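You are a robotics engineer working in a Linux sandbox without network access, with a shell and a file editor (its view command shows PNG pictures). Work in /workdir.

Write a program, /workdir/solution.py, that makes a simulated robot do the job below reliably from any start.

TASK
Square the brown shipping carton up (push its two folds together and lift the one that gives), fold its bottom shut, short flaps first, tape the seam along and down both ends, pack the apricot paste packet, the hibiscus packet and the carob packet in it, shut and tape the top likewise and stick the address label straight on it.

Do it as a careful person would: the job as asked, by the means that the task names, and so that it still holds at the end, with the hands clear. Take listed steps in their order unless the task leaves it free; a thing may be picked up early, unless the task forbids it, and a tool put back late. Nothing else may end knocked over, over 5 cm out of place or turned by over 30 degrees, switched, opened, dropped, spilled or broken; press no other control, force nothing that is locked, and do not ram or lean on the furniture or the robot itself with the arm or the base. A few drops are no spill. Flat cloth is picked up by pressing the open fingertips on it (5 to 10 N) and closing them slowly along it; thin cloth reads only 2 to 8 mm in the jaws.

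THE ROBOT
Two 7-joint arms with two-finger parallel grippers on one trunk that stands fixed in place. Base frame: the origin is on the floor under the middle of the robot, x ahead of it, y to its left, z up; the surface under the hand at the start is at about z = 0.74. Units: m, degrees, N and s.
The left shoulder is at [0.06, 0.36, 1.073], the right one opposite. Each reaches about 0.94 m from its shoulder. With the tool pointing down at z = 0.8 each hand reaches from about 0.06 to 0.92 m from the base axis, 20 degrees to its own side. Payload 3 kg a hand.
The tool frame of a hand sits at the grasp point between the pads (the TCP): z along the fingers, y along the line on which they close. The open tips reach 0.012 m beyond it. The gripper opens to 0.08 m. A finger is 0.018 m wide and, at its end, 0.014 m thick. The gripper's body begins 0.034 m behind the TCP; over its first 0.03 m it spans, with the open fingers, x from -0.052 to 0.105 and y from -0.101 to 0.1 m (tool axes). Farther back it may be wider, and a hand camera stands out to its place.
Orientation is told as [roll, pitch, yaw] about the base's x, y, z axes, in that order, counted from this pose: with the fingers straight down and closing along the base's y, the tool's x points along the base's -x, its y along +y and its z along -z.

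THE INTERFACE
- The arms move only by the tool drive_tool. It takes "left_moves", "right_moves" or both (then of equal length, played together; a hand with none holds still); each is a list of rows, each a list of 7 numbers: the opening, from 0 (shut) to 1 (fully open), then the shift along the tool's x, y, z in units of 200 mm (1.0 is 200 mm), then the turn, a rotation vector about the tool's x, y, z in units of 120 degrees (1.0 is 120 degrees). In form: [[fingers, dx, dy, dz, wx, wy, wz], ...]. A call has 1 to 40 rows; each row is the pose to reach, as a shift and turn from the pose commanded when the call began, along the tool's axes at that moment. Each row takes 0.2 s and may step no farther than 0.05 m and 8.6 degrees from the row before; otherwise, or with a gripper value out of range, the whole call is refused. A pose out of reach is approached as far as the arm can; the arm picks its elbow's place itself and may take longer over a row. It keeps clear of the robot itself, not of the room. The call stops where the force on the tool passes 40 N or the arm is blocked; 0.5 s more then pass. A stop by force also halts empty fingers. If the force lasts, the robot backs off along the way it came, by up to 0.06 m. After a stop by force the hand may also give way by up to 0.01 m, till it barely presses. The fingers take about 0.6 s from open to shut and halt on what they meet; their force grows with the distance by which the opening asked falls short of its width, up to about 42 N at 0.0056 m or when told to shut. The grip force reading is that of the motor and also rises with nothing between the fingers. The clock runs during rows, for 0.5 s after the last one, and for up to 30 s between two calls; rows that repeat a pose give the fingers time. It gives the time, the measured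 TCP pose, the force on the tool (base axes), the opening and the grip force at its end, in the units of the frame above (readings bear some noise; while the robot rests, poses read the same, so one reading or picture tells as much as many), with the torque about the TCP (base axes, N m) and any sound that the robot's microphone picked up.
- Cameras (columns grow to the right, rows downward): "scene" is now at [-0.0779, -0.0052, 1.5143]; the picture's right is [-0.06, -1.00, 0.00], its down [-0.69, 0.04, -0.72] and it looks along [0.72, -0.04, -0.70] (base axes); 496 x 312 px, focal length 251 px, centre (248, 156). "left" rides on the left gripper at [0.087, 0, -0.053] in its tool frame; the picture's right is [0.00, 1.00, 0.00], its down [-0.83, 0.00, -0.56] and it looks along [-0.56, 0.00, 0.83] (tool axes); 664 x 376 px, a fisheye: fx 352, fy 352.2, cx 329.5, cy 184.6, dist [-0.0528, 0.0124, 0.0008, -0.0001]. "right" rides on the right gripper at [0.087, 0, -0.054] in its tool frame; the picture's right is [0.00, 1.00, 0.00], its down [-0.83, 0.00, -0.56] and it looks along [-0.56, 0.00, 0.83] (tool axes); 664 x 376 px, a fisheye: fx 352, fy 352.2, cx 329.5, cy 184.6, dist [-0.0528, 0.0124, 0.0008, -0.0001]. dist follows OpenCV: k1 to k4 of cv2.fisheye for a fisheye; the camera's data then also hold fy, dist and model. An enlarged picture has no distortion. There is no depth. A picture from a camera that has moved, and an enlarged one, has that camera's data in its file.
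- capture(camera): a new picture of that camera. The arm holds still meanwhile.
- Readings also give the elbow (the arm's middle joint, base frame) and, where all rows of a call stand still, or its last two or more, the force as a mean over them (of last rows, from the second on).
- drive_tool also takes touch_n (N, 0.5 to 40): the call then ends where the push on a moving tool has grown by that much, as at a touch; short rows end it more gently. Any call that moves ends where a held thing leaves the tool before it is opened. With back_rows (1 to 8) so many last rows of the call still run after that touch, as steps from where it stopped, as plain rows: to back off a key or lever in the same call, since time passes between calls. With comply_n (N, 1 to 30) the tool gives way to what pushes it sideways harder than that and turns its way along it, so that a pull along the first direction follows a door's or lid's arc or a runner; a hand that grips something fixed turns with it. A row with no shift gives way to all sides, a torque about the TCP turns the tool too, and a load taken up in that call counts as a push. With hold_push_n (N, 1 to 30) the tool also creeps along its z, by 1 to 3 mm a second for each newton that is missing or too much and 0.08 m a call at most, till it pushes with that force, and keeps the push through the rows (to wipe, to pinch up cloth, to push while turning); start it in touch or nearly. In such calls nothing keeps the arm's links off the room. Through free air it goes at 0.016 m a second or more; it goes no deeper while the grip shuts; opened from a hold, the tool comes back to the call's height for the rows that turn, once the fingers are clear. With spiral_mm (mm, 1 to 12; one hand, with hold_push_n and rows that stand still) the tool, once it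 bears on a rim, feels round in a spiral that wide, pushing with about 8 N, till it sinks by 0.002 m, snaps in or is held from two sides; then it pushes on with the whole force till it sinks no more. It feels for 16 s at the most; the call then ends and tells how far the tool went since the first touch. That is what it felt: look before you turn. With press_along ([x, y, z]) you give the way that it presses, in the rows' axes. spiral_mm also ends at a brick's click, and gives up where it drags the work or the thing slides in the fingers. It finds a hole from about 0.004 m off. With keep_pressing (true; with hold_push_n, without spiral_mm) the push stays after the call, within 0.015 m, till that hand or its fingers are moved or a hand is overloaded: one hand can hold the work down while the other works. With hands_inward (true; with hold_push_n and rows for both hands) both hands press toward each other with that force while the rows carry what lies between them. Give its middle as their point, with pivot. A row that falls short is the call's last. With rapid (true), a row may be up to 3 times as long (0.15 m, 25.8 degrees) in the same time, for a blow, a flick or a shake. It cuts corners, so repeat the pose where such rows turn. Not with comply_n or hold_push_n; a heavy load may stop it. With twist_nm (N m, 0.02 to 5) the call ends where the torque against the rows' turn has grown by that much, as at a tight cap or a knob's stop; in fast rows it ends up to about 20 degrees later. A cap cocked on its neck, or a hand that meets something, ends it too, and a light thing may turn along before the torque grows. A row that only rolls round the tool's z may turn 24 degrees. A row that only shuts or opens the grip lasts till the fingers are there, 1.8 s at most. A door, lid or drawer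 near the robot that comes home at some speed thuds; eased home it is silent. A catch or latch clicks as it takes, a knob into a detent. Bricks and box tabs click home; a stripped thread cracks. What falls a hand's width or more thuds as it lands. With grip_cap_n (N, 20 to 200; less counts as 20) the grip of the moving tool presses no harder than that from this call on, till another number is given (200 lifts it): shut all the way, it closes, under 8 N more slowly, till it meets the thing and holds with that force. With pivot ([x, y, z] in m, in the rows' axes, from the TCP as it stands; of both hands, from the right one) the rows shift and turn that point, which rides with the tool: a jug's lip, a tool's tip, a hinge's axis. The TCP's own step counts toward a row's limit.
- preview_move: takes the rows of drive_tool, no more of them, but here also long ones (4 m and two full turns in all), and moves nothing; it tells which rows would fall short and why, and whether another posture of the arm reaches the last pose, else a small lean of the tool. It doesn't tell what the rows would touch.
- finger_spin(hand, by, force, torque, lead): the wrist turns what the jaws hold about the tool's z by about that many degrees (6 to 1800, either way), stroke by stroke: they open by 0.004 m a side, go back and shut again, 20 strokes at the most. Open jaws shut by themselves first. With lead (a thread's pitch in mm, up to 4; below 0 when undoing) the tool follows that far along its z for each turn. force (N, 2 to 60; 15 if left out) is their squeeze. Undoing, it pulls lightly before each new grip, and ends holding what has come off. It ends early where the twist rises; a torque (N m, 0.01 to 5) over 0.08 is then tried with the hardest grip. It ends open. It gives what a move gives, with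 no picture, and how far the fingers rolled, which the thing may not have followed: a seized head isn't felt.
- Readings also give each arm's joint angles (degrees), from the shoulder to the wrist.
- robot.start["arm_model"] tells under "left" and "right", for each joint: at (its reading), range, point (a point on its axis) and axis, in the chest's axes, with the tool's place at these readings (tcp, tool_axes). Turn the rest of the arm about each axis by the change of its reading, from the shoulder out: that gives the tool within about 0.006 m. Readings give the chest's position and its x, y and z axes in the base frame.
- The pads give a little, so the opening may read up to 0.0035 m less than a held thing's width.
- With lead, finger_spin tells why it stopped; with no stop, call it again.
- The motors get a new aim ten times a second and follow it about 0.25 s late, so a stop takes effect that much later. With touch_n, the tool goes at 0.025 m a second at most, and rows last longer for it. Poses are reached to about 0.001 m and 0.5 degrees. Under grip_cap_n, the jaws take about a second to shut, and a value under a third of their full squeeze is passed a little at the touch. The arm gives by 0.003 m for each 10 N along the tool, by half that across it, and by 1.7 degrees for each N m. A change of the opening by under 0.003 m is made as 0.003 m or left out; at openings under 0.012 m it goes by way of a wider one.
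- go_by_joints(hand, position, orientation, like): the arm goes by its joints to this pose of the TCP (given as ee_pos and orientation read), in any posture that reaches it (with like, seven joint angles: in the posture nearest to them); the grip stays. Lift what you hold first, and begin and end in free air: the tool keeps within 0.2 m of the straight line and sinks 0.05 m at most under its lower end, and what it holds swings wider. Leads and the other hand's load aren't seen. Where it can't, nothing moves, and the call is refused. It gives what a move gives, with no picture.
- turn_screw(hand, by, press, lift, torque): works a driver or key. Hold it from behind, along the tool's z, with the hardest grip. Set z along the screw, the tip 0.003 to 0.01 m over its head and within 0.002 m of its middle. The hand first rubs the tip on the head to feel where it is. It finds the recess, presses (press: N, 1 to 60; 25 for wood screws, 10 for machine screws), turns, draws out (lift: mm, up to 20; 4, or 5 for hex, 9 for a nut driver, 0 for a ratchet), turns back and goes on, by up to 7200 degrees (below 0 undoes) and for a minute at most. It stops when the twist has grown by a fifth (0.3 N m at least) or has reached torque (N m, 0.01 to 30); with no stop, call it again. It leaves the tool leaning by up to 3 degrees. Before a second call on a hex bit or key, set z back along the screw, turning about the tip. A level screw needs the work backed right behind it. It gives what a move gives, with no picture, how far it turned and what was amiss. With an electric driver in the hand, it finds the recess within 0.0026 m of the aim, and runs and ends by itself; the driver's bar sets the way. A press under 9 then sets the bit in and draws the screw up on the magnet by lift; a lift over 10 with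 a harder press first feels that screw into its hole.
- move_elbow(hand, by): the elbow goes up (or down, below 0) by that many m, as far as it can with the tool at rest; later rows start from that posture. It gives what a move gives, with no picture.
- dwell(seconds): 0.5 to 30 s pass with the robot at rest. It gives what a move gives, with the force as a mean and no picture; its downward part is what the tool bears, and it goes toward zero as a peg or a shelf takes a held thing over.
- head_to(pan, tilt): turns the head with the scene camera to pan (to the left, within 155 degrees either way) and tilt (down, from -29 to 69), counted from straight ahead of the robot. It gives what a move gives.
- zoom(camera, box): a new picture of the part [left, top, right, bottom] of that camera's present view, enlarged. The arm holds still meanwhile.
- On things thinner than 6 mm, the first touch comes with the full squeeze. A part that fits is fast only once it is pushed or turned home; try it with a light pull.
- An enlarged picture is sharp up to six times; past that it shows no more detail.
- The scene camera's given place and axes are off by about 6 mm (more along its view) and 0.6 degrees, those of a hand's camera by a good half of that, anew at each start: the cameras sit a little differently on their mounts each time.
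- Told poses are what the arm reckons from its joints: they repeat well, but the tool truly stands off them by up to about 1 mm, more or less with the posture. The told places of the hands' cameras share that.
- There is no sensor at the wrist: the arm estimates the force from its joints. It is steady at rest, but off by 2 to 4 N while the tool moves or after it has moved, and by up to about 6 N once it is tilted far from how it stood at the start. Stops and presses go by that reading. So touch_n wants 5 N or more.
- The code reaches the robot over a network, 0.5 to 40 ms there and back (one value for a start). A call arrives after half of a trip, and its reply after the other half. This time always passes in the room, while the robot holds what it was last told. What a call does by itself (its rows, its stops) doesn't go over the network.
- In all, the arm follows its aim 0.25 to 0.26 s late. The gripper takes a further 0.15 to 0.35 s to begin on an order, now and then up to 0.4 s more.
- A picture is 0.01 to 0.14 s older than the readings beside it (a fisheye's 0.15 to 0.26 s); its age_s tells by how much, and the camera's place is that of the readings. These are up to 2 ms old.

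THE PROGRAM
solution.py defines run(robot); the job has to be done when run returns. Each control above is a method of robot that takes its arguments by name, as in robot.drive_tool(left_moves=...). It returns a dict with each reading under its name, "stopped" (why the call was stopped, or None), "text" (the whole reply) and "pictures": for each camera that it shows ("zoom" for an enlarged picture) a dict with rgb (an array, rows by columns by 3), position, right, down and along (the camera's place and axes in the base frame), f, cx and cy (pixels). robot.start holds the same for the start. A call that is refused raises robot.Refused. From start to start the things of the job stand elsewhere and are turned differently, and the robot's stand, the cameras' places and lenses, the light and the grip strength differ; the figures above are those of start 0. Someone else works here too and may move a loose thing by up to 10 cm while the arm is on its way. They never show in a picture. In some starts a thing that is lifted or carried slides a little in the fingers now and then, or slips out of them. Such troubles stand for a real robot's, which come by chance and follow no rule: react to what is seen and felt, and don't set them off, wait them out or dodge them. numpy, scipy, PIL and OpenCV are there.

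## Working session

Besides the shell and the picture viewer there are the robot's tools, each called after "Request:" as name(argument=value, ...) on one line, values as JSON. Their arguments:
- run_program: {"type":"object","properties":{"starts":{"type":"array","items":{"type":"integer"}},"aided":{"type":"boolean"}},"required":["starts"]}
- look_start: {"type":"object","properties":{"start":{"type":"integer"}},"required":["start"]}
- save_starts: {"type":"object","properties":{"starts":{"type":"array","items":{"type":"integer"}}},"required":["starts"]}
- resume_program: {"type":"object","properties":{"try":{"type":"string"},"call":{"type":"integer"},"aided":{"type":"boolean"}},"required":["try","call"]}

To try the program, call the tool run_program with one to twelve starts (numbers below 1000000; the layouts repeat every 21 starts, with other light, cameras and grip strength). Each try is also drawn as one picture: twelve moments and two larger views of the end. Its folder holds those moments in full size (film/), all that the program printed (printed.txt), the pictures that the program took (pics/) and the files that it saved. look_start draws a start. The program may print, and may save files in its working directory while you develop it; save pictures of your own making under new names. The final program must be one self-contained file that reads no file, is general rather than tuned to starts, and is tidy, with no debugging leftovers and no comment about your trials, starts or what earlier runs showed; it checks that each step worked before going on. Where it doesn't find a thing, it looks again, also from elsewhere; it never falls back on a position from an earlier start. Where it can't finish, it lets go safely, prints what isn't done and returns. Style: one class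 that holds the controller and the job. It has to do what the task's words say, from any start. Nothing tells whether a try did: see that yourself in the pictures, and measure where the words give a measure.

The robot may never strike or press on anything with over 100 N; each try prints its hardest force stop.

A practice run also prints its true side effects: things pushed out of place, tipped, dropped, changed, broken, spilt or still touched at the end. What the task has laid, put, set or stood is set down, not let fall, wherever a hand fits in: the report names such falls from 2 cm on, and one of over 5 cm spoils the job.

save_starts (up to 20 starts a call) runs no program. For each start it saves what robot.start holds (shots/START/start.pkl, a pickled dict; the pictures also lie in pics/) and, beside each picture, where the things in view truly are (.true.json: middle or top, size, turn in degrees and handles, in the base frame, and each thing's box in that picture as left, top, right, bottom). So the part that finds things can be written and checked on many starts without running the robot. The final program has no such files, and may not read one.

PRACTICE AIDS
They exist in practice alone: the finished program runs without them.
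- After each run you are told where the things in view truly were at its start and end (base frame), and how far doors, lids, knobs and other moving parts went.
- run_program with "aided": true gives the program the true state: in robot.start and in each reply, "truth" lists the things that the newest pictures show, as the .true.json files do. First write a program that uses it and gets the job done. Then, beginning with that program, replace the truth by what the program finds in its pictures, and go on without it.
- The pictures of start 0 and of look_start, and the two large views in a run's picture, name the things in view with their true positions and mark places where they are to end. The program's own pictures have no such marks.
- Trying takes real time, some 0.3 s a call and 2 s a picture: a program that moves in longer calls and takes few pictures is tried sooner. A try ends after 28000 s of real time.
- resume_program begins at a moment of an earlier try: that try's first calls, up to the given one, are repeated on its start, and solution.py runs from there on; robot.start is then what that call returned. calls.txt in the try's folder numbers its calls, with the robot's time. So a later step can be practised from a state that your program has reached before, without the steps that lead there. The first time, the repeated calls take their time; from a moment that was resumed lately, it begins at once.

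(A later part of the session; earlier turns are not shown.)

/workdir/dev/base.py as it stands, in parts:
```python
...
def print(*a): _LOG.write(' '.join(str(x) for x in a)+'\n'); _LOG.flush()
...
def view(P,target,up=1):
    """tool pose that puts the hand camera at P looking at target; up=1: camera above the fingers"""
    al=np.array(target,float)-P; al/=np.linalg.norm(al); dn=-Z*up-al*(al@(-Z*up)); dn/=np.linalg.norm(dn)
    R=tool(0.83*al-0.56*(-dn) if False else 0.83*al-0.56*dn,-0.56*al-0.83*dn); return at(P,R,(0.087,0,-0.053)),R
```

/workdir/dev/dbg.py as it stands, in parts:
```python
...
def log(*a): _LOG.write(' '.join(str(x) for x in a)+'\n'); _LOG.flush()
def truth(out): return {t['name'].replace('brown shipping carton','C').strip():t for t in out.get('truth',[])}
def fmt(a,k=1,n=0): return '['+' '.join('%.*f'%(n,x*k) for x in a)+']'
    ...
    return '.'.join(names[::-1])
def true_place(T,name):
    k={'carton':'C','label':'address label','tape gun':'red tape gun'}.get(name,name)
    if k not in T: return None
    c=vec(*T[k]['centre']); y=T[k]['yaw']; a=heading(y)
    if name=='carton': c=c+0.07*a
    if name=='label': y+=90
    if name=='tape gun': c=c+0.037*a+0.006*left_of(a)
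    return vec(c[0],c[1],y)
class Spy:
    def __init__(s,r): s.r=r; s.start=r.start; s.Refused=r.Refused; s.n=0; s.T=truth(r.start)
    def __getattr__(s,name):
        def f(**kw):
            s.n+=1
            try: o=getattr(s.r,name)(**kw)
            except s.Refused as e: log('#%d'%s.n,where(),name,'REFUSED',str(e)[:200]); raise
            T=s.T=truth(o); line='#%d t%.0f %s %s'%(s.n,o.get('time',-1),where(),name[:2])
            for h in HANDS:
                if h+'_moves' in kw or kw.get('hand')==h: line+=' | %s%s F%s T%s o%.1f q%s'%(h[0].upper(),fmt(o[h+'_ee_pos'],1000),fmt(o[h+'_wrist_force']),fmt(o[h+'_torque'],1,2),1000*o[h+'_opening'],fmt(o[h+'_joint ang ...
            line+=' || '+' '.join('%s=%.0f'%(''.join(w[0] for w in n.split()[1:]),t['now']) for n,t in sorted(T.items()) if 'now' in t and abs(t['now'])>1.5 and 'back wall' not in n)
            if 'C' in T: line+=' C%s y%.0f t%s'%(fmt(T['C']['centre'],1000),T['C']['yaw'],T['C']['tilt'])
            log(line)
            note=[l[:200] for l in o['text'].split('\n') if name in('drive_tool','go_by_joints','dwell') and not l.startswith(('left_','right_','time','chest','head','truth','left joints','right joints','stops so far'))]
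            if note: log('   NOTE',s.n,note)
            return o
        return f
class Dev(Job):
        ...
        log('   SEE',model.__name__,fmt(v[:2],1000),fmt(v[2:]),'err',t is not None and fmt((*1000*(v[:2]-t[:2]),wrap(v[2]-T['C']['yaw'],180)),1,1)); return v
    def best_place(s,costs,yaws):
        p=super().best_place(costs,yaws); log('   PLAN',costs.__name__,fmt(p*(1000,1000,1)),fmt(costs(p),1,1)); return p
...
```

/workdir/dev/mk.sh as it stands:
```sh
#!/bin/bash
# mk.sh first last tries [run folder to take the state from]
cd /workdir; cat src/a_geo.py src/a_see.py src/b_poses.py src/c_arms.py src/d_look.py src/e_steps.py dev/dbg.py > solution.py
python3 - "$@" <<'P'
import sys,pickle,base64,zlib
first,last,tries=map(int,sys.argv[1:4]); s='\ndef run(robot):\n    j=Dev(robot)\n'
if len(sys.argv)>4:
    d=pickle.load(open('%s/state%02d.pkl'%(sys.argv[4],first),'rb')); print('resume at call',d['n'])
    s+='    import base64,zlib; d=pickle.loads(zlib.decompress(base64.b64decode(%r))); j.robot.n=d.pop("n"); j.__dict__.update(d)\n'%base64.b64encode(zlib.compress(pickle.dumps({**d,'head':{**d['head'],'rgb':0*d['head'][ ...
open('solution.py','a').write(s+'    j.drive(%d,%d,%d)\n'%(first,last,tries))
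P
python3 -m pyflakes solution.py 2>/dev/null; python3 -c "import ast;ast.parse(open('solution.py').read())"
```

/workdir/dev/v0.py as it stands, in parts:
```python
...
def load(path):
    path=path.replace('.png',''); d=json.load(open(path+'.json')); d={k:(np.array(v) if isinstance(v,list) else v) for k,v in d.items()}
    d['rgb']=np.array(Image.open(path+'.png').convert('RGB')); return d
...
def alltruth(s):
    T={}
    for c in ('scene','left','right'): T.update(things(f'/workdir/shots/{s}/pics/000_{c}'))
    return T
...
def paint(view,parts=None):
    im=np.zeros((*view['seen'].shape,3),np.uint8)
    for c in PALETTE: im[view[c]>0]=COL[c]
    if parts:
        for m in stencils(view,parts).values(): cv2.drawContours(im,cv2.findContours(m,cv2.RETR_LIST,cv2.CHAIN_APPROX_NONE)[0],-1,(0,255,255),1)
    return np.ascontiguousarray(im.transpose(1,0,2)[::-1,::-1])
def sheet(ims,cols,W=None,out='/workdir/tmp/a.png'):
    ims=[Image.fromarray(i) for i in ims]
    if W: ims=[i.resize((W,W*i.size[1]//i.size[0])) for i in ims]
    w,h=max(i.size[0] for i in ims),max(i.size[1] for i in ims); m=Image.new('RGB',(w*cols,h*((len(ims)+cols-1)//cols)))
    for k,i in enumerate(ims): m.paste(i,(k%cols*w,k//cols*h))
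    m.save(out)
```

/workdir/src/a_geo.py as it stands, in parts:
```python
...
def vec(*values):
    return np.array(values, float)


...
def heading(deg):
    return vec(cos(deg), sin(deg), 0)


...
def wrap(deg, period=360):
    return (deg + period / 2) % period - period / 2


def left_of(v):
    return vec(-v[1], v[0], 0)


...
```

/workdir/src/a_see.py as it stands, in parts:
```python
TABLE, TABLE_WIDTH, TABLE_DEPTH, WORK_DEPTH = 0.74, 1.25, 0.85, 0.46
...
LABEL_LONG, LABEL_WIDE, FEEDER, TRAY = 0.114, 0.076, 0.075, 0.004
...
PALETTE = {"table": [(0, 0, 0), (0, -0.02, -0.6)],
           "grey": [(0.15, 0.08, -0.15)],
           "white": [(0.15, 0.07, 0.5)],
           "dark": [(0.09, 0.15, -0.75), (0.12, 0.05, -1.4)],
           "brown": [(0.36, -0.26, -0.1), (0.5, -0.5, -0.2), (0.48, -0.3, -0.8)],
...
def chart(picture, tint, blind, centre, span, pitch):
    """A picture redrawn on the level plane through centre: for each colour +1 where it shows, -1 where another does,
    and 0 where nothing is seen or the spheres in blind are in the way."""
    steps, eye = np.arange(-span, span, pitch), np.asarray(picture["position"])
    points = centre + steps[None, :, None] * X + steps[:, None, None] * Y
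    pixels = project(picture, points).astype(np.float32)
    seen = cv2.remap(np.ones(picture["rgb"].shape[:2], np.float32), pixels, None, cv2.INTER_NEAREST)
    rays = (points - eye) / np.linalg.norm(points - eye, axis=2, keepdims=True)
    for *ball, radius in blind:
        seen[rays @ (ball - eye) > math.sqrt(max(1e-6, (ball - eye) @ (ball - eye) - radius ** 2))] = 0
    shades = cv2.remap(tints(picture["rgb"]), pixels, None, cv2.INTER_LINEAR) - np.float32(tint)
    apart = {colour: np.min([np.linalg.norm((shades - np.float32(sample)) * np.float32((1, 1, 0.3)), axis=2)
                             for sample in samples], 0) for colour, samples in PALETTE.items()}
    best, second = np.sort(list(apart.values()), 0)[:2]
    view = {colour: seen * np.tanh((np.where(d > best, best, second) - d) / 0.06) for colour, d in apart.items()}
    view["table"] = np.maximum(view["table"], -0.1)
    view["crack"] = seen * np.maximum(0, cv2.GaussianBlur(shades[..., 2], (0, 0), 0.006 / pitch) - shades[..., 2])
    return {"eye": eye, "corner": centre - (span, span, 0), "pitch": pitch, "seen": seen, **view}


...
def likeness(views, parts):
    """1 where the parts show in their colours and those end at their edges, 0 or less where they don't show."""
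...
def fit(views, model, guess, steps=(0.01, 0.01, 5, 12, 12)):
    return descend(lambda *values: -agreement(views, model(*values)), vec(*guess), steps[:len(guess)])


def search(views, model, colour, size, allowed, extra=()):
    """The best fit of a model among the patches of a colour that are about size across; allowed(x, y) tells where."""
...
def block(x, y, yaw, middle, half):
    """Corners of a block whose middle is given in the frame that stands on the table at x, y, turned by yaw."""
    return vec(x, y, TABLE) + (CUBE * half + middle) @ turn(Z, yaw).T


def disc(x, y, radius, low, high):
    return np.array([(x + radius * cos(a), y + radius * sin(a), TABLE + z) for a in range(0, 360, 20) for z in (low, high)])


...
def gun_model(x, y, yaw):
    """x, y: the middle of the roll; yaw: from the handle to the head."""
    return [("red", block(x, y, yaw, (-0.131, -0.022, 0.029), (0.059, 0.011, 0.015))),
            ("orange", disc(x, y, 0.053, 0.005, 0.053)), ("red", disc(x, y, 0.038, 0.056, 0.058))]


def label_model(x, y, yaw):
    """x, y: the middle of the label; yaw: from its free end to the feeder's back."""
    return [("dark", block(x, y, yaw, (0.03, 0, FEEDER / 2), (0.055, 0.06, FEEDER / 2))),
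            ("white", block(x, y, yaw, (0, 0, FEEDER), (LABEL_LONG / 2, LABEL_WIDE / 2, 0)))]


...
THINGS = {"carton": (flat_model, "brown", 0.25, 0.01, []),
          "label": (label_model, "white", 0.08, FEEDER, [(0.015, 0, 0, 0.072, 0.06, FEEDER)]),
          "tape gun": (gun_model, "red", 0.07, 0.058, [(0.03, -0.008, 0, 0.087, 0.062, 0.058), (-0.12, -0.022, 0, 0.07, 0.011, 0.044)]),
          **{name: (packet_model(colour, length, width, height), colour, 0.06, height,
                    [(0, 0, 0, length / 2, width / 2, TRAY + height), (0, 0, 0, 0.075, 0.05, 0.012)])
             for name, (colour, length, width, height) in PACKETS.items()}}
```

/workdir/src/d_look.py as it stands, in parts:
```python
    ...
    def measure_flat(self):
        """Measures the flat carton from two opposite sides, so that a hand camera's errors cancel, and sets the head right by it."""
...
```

```bash
cd /workdir && ls runs/042_start6 runs/042_start6/pics | head -70; cat > dev/v2.py <<'E'
exec(open('/workdir/dev/v0.py').read())
def shot(run,n):
    d=pickle.load(open(f'/workdir/runs/{run}/shot{n:03d}.pkl','rb'))
    p=glob.glob(f'/workdir/runs/{run}/pics/{n:03d}_*.png')[0]; pic=load(p)
    if d['camera']=='scene': pic['position']=pic['position']+d['skew']
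    return (pic,d['tint'],d['blind']),d
def shots(run): return sorted(int(f[-7:-4]) for f in glob.glob(f'/workdir/runs/{run}/shot*.pkl'))
E
cat > dev/t24.py <<'E'
exec(open('/workdir/dev/v2.py').read())
run='042_start6'; ims=[]
for n in shots(run)[:6]:
    s,d=shot(run,n); v=chart(*s,vec(0.62,-0.378,TABLE+FEEDER),0.2,0.0012)
    ims+= [np.array(Image.fromarray(s[0]['rgb']).resize((500,300))),paint(v,label_model(0.622,-0.378,-9))]
    print(n,d['camera'],s[1])
sheet(ims,4)
E
python3 dev/t24.py
```

```text
runs/042_start6:
calls.txt
film
film.png
log.txt
pics
printed.txt
shot007.pkl
shot009.pkl
shot010.pkl
shot013.pkl
shot017.pkl
shot022.pkl
shot025.pkl
shot029.pkl
shot033.pkl
shot036.pkl
solution.py
state00.pkl
state01.pkl

runs/042_start6/pics:
000_left.json
000_left.png
000_right.json
000_right.png
000_scene.json
000_scene.png
002_scene.json
002_scene.png
007_left.json
007_left.png
010_right.json
010_right.png
011_zoom.json
011_zoom.png
015_left.json
015_left.png
020_right.json
020_right.png
026_left.json
026_left.png
029_zoom.json
029_zoom.png
035_right.json
035_right.png
040_right.json
040_right.png
044_zoom.json
044_zoom.png
7 left [-0.157 -0.113  4.646]Traceback (most recent call last):
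  File "/workdir/dev/t24.py", line 4, in <module>
    s,d=shot(run,n); v=chart(*s,vec(0.62,-0.378,TABLE+FEEDER),0.2,0.0012)
        ~~~~^^^^^^^
  File "<string>", line 4, in shot
IndexError: list index out of range
```

```bash
cd /workdir && cat > dev/v2.py <<'E'
exec(open('/workdir/dev/v0.py').read())
def shots(run): return sorted(int(f[-7:-4]) for f in glob.glob(f'/workdir/runs/{run}/shot*.pkl'))
def shot(run,n):
    d=pickle.load(open(f'/workdir/runs/{run}/shot{n:03d}.pkl','rb'))
    ps=sorted(glob.glob(f'/workdir/runs/{run}/pics/*.png')); ps=ps[-len(shots(run)):]; pic=load(ps[shots(run).index(n)])
    if d['camera']=='scene': pic['position']=pic['position']+d['skew']
    return (pic,d['tint'],d['blind']),d
E
python3 dev/t24.py; cat runs/042_start6/calls.txt | head -12
```

```text
7 left [-0.157 -0.113  4.646]
9 right [-0.094 -0.127  4.762]
10 scene [-0.205 -0.083  4.676]
13 left [-0.157 -0.113  4.646]
17 right [-0.094 -0.127  4.762]
22 left [-0.157 -0.113  4.646]
1 1.6 s head_to
2 1.6 s capture
3 2.6 s drive_tool
4 3.8 s go_by_joints
5 4.8 s go_by_joints
6 5.8 s dwell
7 5.8 s capture
8 6.8 s dwell
9 6.9 s capture
10 6.9 s zoom
11 14.4 s go_by_joints
12 15.4 s dwell
```

View /workdir/tmp/a.png

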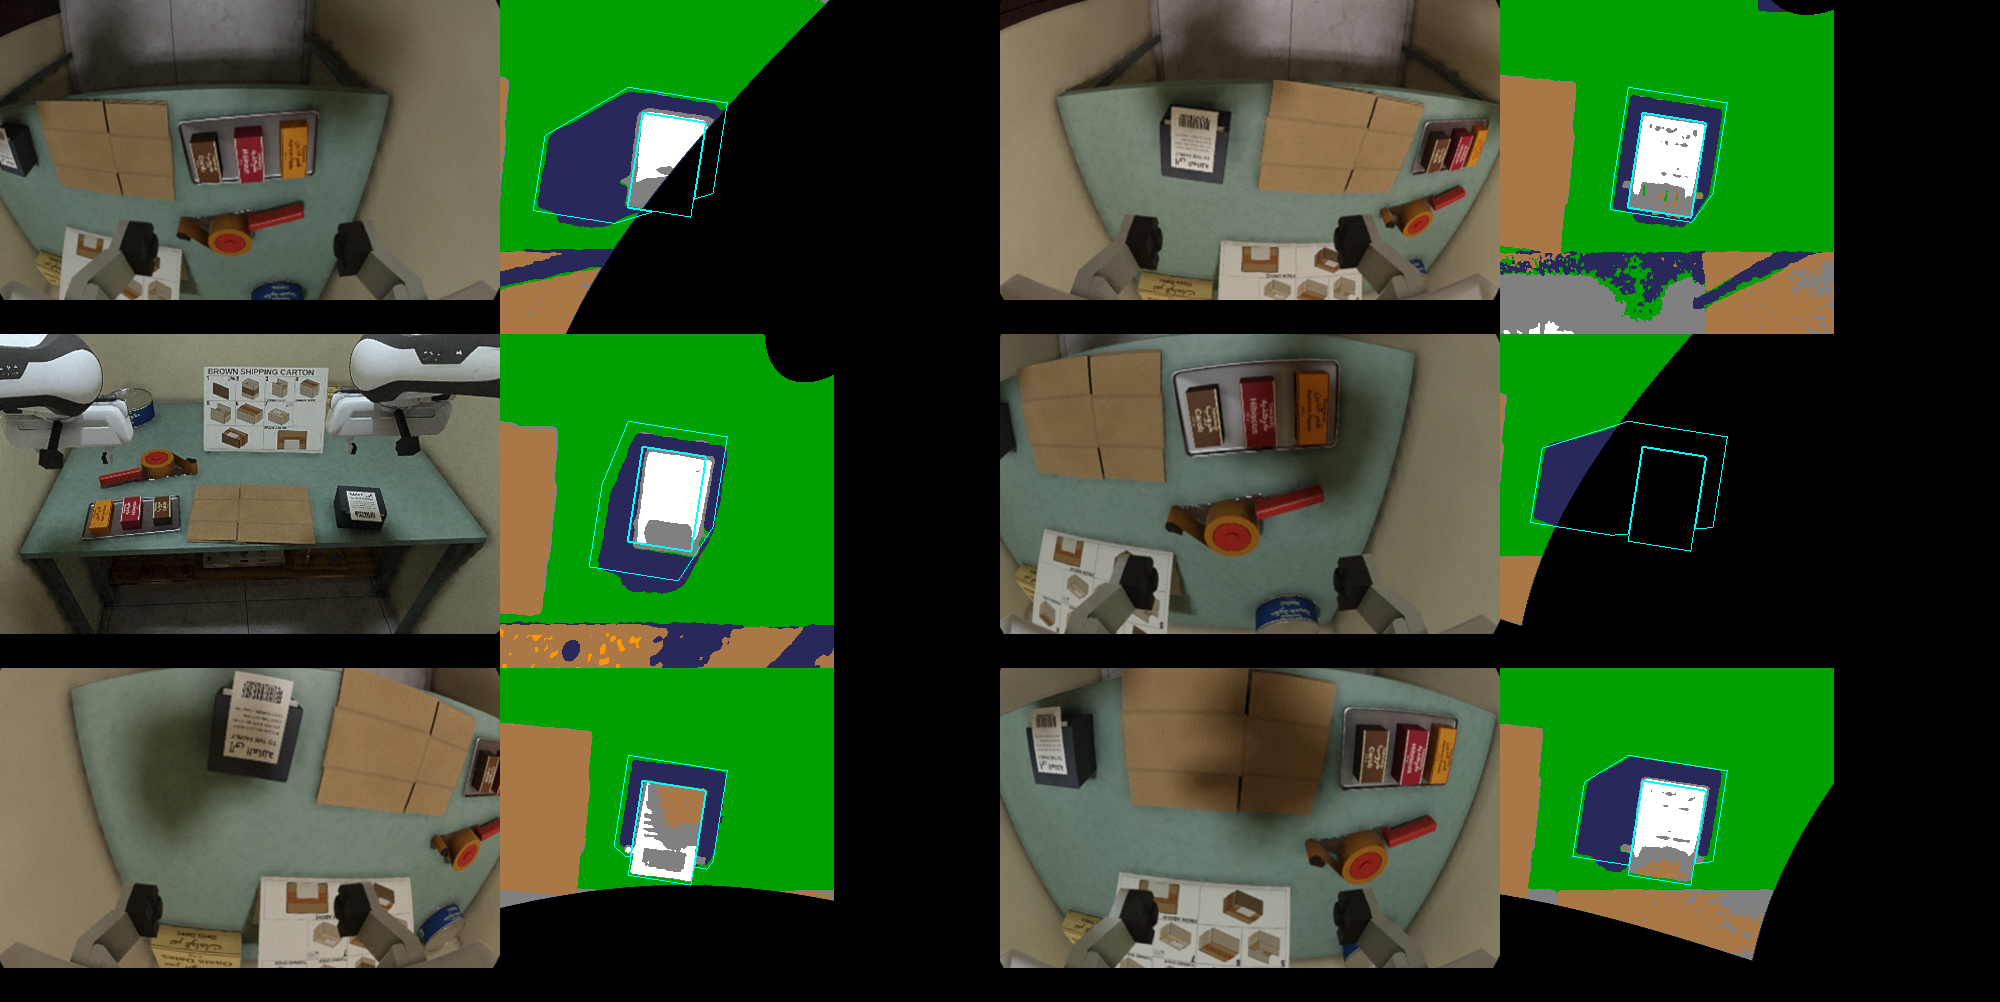

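```bash
cd /workdir && python3 - <<'E'
import re
p='src/a_see.py'; s=open(p).read()
s=s.replace('''           "grey": [(0.15, 0.08, -0.15)],
           "white": [(0.15, 0.07, 0.5)],
''','''           "grey": [(0.15, 0.08, -0.15), (0.15, 0.07, 0.5)],
''')
s=s.replace('''    view["table"] = np.maximum(view["table"], -0.1)
''','''    view["pale"] = np.maximum(view["grey"], view["brown"] - 0.5 * seen)
    view["table"] = np.maximum(view["table"], -0.1)
''')
s=s.replace('("white", block(x, y, yaw, (0, 0, FEEDER)','("pale", block(x, y, yaw, (0, 0, FEEDER)')
s=s.replace('"label": (label_model, "white", 0.08, FEEDER','"label": (label_model, "dark", 0.14, FEEDER')
open(p,'w').write(s)
E
cat > dev/t25.py <<'E'
exec(open('/workdir/dev/v2.py').read())
import ast
src=open('/workdir/dev/dbg.py').read(); exec(src[src.index('def true_place'):src.index('class Spy')])
name=sys.argv[1]
for run in sorted(glob.glob('/workdir/runs/042_start*')):
    run=os.path.basename(run); T=alltruth(int(run.split('start')[1])); t=true_place(T,name); out=run
    for n in shots(run):
        s,d=shot(run,n)
        if 'survey' not in d['where']: continue
        front,ahead=vec(*d['table'][:2],0),heading(d['table'][2])
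        ok=lambda x,y: 0<(vec(x,y,0)-front)@ahead<WORK_DEPTH and abs((vec(x,y,0)-front)@left_of(ahead))<TABLE_WIDTH/2
        model,colour,size,height,_=THINGS[name]
        v=[chart(*s,front+0.23*ahead+(TABLE+height)*Z,0.65,0.003)]; p=search(v,model,colour,size,ok)
        out+=' | %s '%d['camera'][0]+('None' if p is None else '%.2f %d %d %d'%(likeness(v,model(*p)),*(1000*(p-t)[:2]),wrap(p[2]-t[2])))
    print(out)
E
time python3 dev/t25.py label
```

```text
042_start0 | l -0.02 9 -5 -110 | r -0.50 4 15 -57 | s 0.39 -1 -2 1
042_start1 | l 0.09 19 24 -85 | r 0.40 -1 0 -1 | s 0.41 -16 -2 -2
042_start10 | l 0.11 22 6 -77 | r 0.45 0 5 0 | s -0.39 40 30 -95
042_start16 | l 0.28 -9 44 -92 | r -0.25 -3 4 -43 | s 0.00 -486 641 95
042_start2 | l 0.16 6 -14 2 | r 0.46 -5 -3 0 | s 0.45 10 5 0
042_start3 | l 0.24 25 -1 -87 | r 0.56 -4 -2 0 | s 0.35 20 -11 2
042_start4 | l 0.19 14 19 -84 | r 0.47 2 3 0 | s 0.53 -12 -5 0
042_start5 | l 0.12 25 5 -84 | r -0.45 -1 24 -78 | s -0.32 2 9 -57
042_start6 | l 0.48 0 0 -5 | r 0.01 0 0 -179 | s 0.41 -5 -7 -1 | l 0.14 18 23 -51 | r 0.12 -1 -2 -179 | l -0.38 13 8 -59
042_start7 | l 0.47 -5 0 -6 | r 0.32 -8 0 -1 | s 0.25 5 0 -3
042_start8 | l 0.33 22 -17 -89 | r 0.54 0 -2 -1 | s 0.32 -16 -1 -2
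042_start9 | l 0.40 4 -5 5 | r 0.49 -2 -2 0 | s 0.37 5 -3 -1
real	0m13.976s
user	0m13.597s
sys	0m0.252s
```

```bash
cd /workdir && python3 - <<'E'
p='src/a_see.py'; s=open(p).read()
s=s.replace('np.maximum(view["grey"], view["brown"] - 0.5 * seen)','-np.maximum(view["dark"], view["table"])')
s=s.replace('"label": (label_model, "dark", 0.14, FEEDER','"label": (label_model, "grey", 0.08, FEEDER')
open(p,'w').write(s)
E
time python3 dev/t25.py label
```

```text
042_start0 | l -0.17 332 284 32 | r 0.39 0 4 0 | s 0.38 0 -2 1
042_start1 | l -0.48 -451 449 123 | r 0.40 -1 1 0 | s 0.40 -13 -2 -4
042_start10 | l 0.12 24 4 -80 | r 0.44 0 5 0 | s 0.43 16 3 0
042_start16 | l -0.38 -422 482 81 | r 0.33 0 -2 -1 | s 0.26 23 3 0
042_start2 | l 0.17 7 -13 2 | r 0.43 -4 -2 2 | s 0.46 10 6 2
042_start3 | l 0.12 21 2 -82 | r 0.54 -4 -2 0 | s 0.35 18 -12 0
042_start4 | l -0.64 -519 492 -133 | r 0.46 2 2 0 | s 0.52 -12 -5 0
042_start5 | l 0.08 23 4 -84 | r 0.49 -5 0 -1 | s 0.43 2 0 -1
042_start6 | l -0.11 21 -11 -80 | r 0.44 -1 0 0 | s 0.41 -5 -7 -2 | l -0.00 460 326 -14 | r 0.50 0 -1 0 | l 0.52 3 0 0
042_start7 | l 0.45 -7 0 -6 | r 0.30 -8 0 -1 | s 0.24 3 1 -4
042_start8 | l 0.30 21 -16 -90 | r 0.52 0 -1 -1 | s 0.32 -15 0 -1
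042_start9 | l 0.40 4 -5 4 | r 0.48 -2 -3 0 | s 0.37 5 -3 -1
real	0m18.078s
user	0m17.898s
sys	0m0.294s
```

```bash
cd /workdir && cat > dev/t26.py <<'E'
exec(open('/workdir/dev/v2.py').read())
src=open('/workdir/dev/dbg.py').read(); exec(src[src.index('def true_place'):src.index('class Spy')])
T=alltruth(0)
for k,t in T.items(): print(k,{a:b for a,b in t.items() if a in('centre','size','yaw','top')})
ims=[]
for s0 in (0,16,7,2,8,1):
    run='042_start%d'%s0; t=true_place(alltruth(s0),'label')
    for n in shots(run)[1:3]:
        s,d=shot(run,n); v=chart(*s,vec(*t[:2],TABLE+FEEDER),0.15,0.001); p=fit([v],label_model,t)
        ims+=[paint(v,label_model(*p))]
sheet(ims,6)
E
python3 dev/t26.py
```

```text
C {'centre': [0.688, 0.038, 0.742], 'size': [0.21, 0.101, 0.004], 'yaw': -85.0}
apricot paste packet {'centre': [0.73, 0.441, 0.759], 'size': [0.112, 0.052, 0.03], 'yaw': -1.0}
C inside {'top': [0.643, 0.034, 0.813], 'size': [0.198, 0.128], 'yaw': -85.0}
hibiscus packet {'centre': [0.729, 0.356, 0.764], 'size': [0.1, 0.052, 0.04], 'yaw': -1.0}
carob packet {'centre': [0.727, 0.271, 0.762], 'size': [0.09, 0.05, 0.036], 'yaw': -1.0}
address label {'centre': [0.637, -0.451, 0.815], 'size': [0.076, 0.114, 0.0], 'yaw': -73.0}
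C back wall {'centre': [0.7, -0.102, 0.751]}
C back bottom flap {'centre': [0.614, -0.109, 0.751]}
C back top flap {'centre': [0.786, -0.094, 0.751]}
packet tray {'centre': [0.729, 0.356, 0.746], 'size': [0.27, 0.15, 0.012], 'yaw': -91.0}
C front bottom flap {'centre': [0.602, 0.03, 0.742]}
C left wall {'centre': [0.685, 0.073, 0.748]}
C front top flap {'centre': [0.774, 0.045, 0.742]}
C left bottom flap {'centre': [0.603, 0.066, 0.748]}
label feeder {'centre': [0.662, -0.443, 0.777], 'size': [0.12, 0.118, 0.075], 'yaw': -73.0}
C left top flap {'centre': [0.767, 0.08, 0.748]}
```

View /workdir/tmp/a.png

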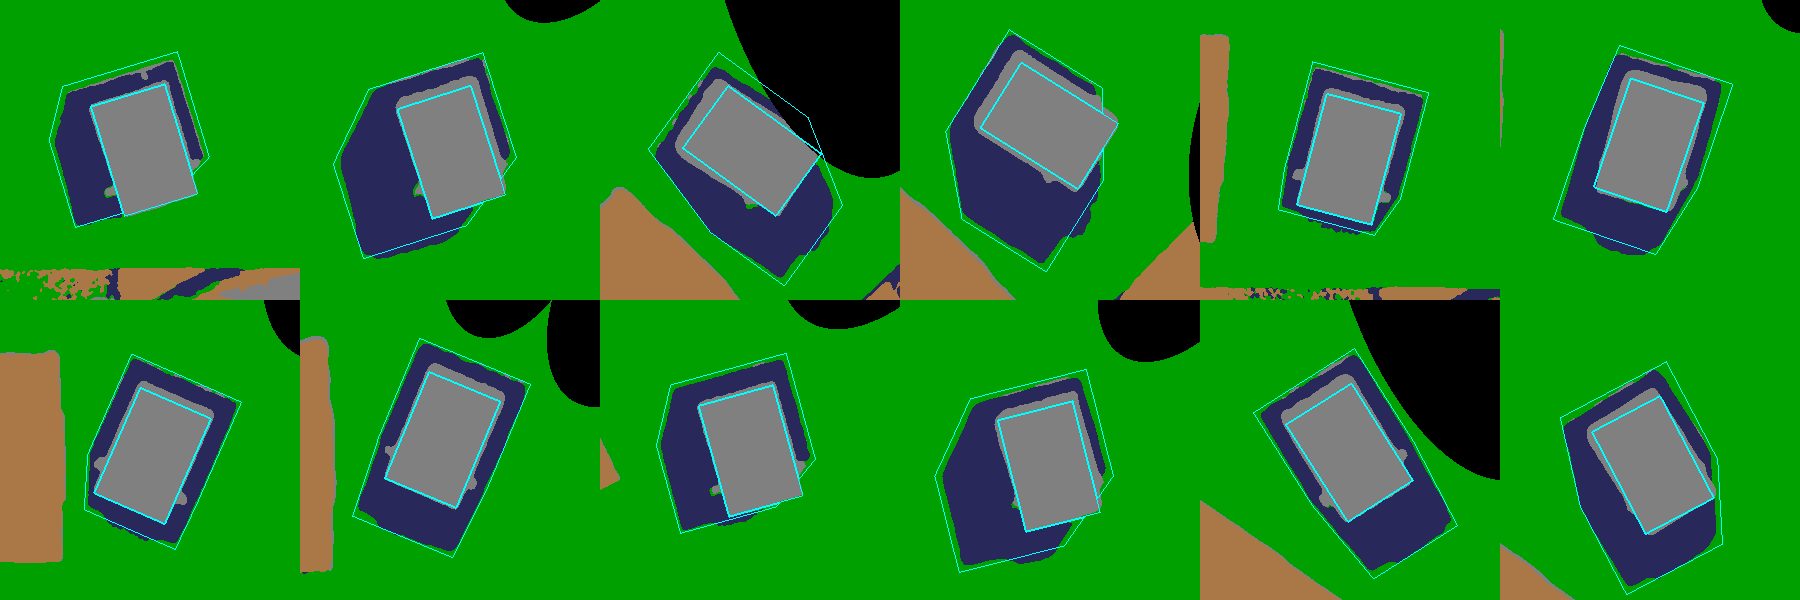

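```bash
cd /workdir && python3 - <<'E'
p='src/a_see.py'; s=open(p).read()
s=s.replace('(0.03, 0, FEEDER / 2), (0.055, 0.06, FEEDER / 2)','(0.028, 0, FEEDER / 2), (0.052, 0.056, FEEDER / 2)')
s=s.replace('(0, 0, FEEDER), (LABEL_LONG / 2, LABEL_WIDE / 2, 0)','(0.003, 0, FEEDER), (LABEL_LONG / 2 + 0.003, LABEL_WIDE / 2 + 0.002, 0)')
open(p,'w').write(s)
E
python3 dev/t25.py label; python3 dev/t25.py "tape gun" 2>&1 | tail -3
cat > dev/t26.py <<'E'
exec(open('/workdir/dev/v2.py').read())
ims=[]
for s0 in (0,16,7,6,8,1):
    run='042_start%d'%s0; t=pickle.load(open(f'/workdir/runs/{run}/state01.pkl','rb'))['places']['tape gun']
    for n in shots(run)[0:3:2]:
        s,d=shot(run,n); v=chart(*s,vec(*t[:2],TABLE+0.058)-0.04*heading(t[2]),0.18,0.0012); p=fit([v],gun_model,t)
        ims+=[paint(v,gun_model(*p))]
sheet(ims,6)
E
python3 dev/t26.py
```

```text
042_start0 | l -0.03 32 6 -149 | r 0.57 -4 3 1 | s 0.62 0 -3 0
042_start1 | l -0.29 -377 395 -156 | r 0.65 -2 0 0 | s 0.72 -14 -3 1
042_start10 | l 0.15 27 7 -67 | r 0.67 0 6 1 | s 0.70 17 3 0
042_start16 | l -0.25 -475 535 -103 | r 0.59 -2 -1 -1 | s 0.51 26 1 0
042_start2 | l 0.34 7 -12 3 | r 0.75 -5 -2 0 | s 0.73 10 6 1
042_start3 | l 0.23 23 0 -79 | r 0.72 -6 -3 0 | s 0.60 20 -11 0
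042_start4 | l -0.44 -519 493 112 | r 0.69 3 4 -1 | s 0.76 -14 -5 0
042_start5 | l 0.15 22 7 -81 | r 0.64 -7 0 -1 | s 0.66 0 -1 0
042_start6 | l 0.01 21 -15 -84 | r 0.51 -4 0 0 | s 0.69 -7 -7 0 | l -0.00 472 301 -44 | r 0.48 -3 -2 0 | l 0.58 1 0 0
042_start7 | l 0.65 -5 0 0 | r 0.59 -9 0 0 | s 0.54 4 0 0
042_start8 | l 0.18 21 -15 -96 | r 0.71 -3 -2 0 | s 0.60 -15 -1 0
042_start9 | l 0.54 2 -3 -2 | r 0.67 -5 -4 0 | s 0.66 6 -2 0
    out+=' | %s '%d['camera'][0]+('None' if p is None else '%.2f %d %d %d'%(likeness(v,model(*p)),*(1000*(p-t)[:2]),wrap(p[2]-t[2])))
                                                                                                          ~^~
TypeError: unsupported operand type(s) for -: 'float' and 'NoneType'
```

View /workdir/tmp/a.png

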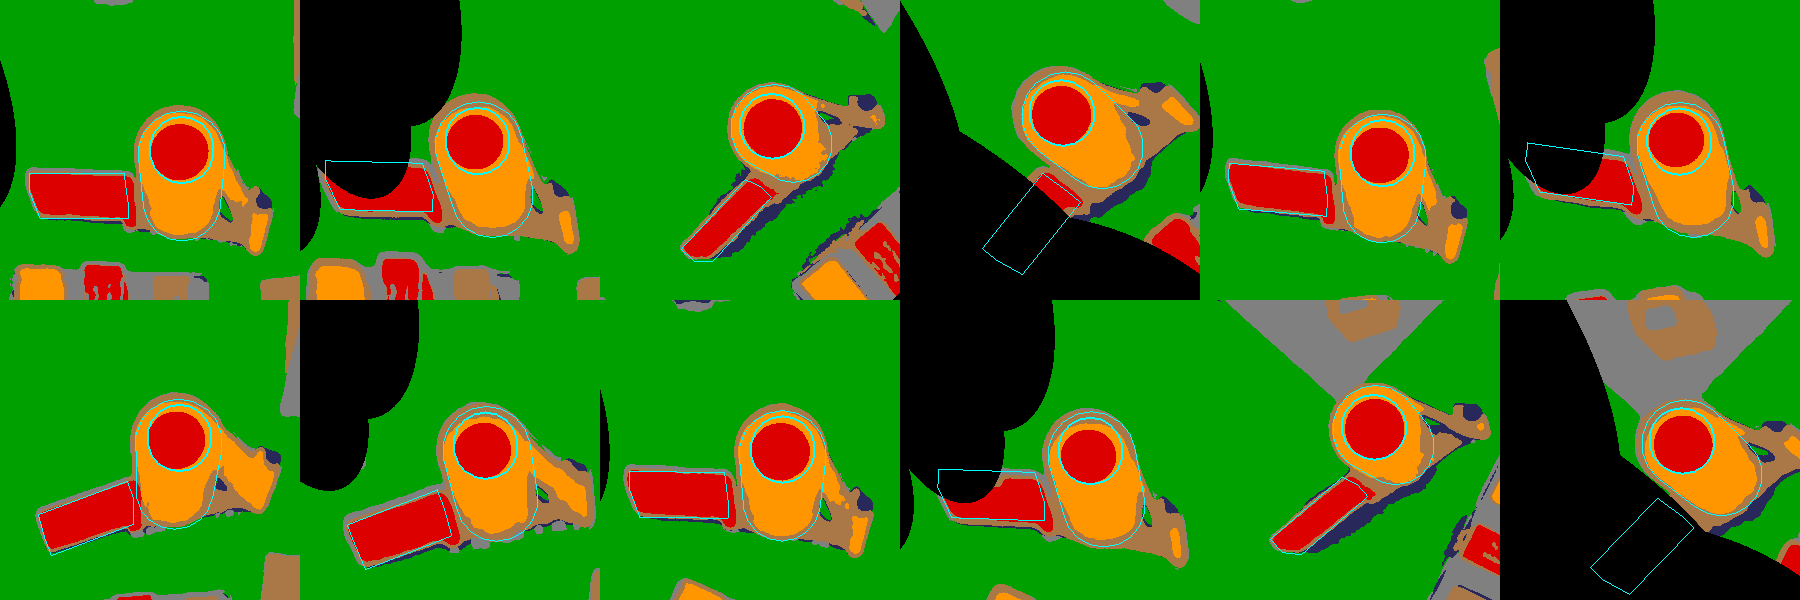

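```bash
cd /workdir && python3 - <<'E'
p='src/a_see.py'; s=open(p).read()
s=s.replace('(-0.131, -0.022, 0.029), (0.059, 0.011, 0.015)','(-0.126, -0.022, 0.029), (0.064, 0.011, 0.015)')
s=s.replace('disc(x, y, 0.038, 0.056, 0.058)','disc(x, y, 0.036, 0.056, 0.058)')
open(p,'w').write(s)
p='dev/dbg.py'; s=open(p).read()
s=s.replace("T=s.T=truth(o);","s.T.update(truth(o)); T=truth(o);")
s=s.replace("    def best_place(s","""    def measure_flat(s):
        super().measure_flat(); t=true_place(s.robot.T,'carton'); p=s.places['carton']
        log('   FLAT',fmt(p*(1000,1000,1)),'skew',fmt(s.skew,1000,1),'err',t is not None and fmt((*1000*(p-t)[:2],wrap(p[2]-t[2])),1,1))
    def best_place(s""")
open(p,'w').write(s)
E
cat > dev/sum.sh <<'E'
#!/bin/bash
# sum.sh run-prefix [pattern]
for d in /workdir/runs/$1*; do echo "== $(basename $d)"; grep -h "${2:-FAILED\|NOTE\|DONE\|FLAT}" $d/log.txt | cut -c1-${3:-220}; done
E
chmod +x dev/sum.sh; dev/mk.sh 0 99 1; git add -A src dev >/dev/null; git commit -qm "full structure"
```

```text
bash: git: command not found
bash: git: command not found
```

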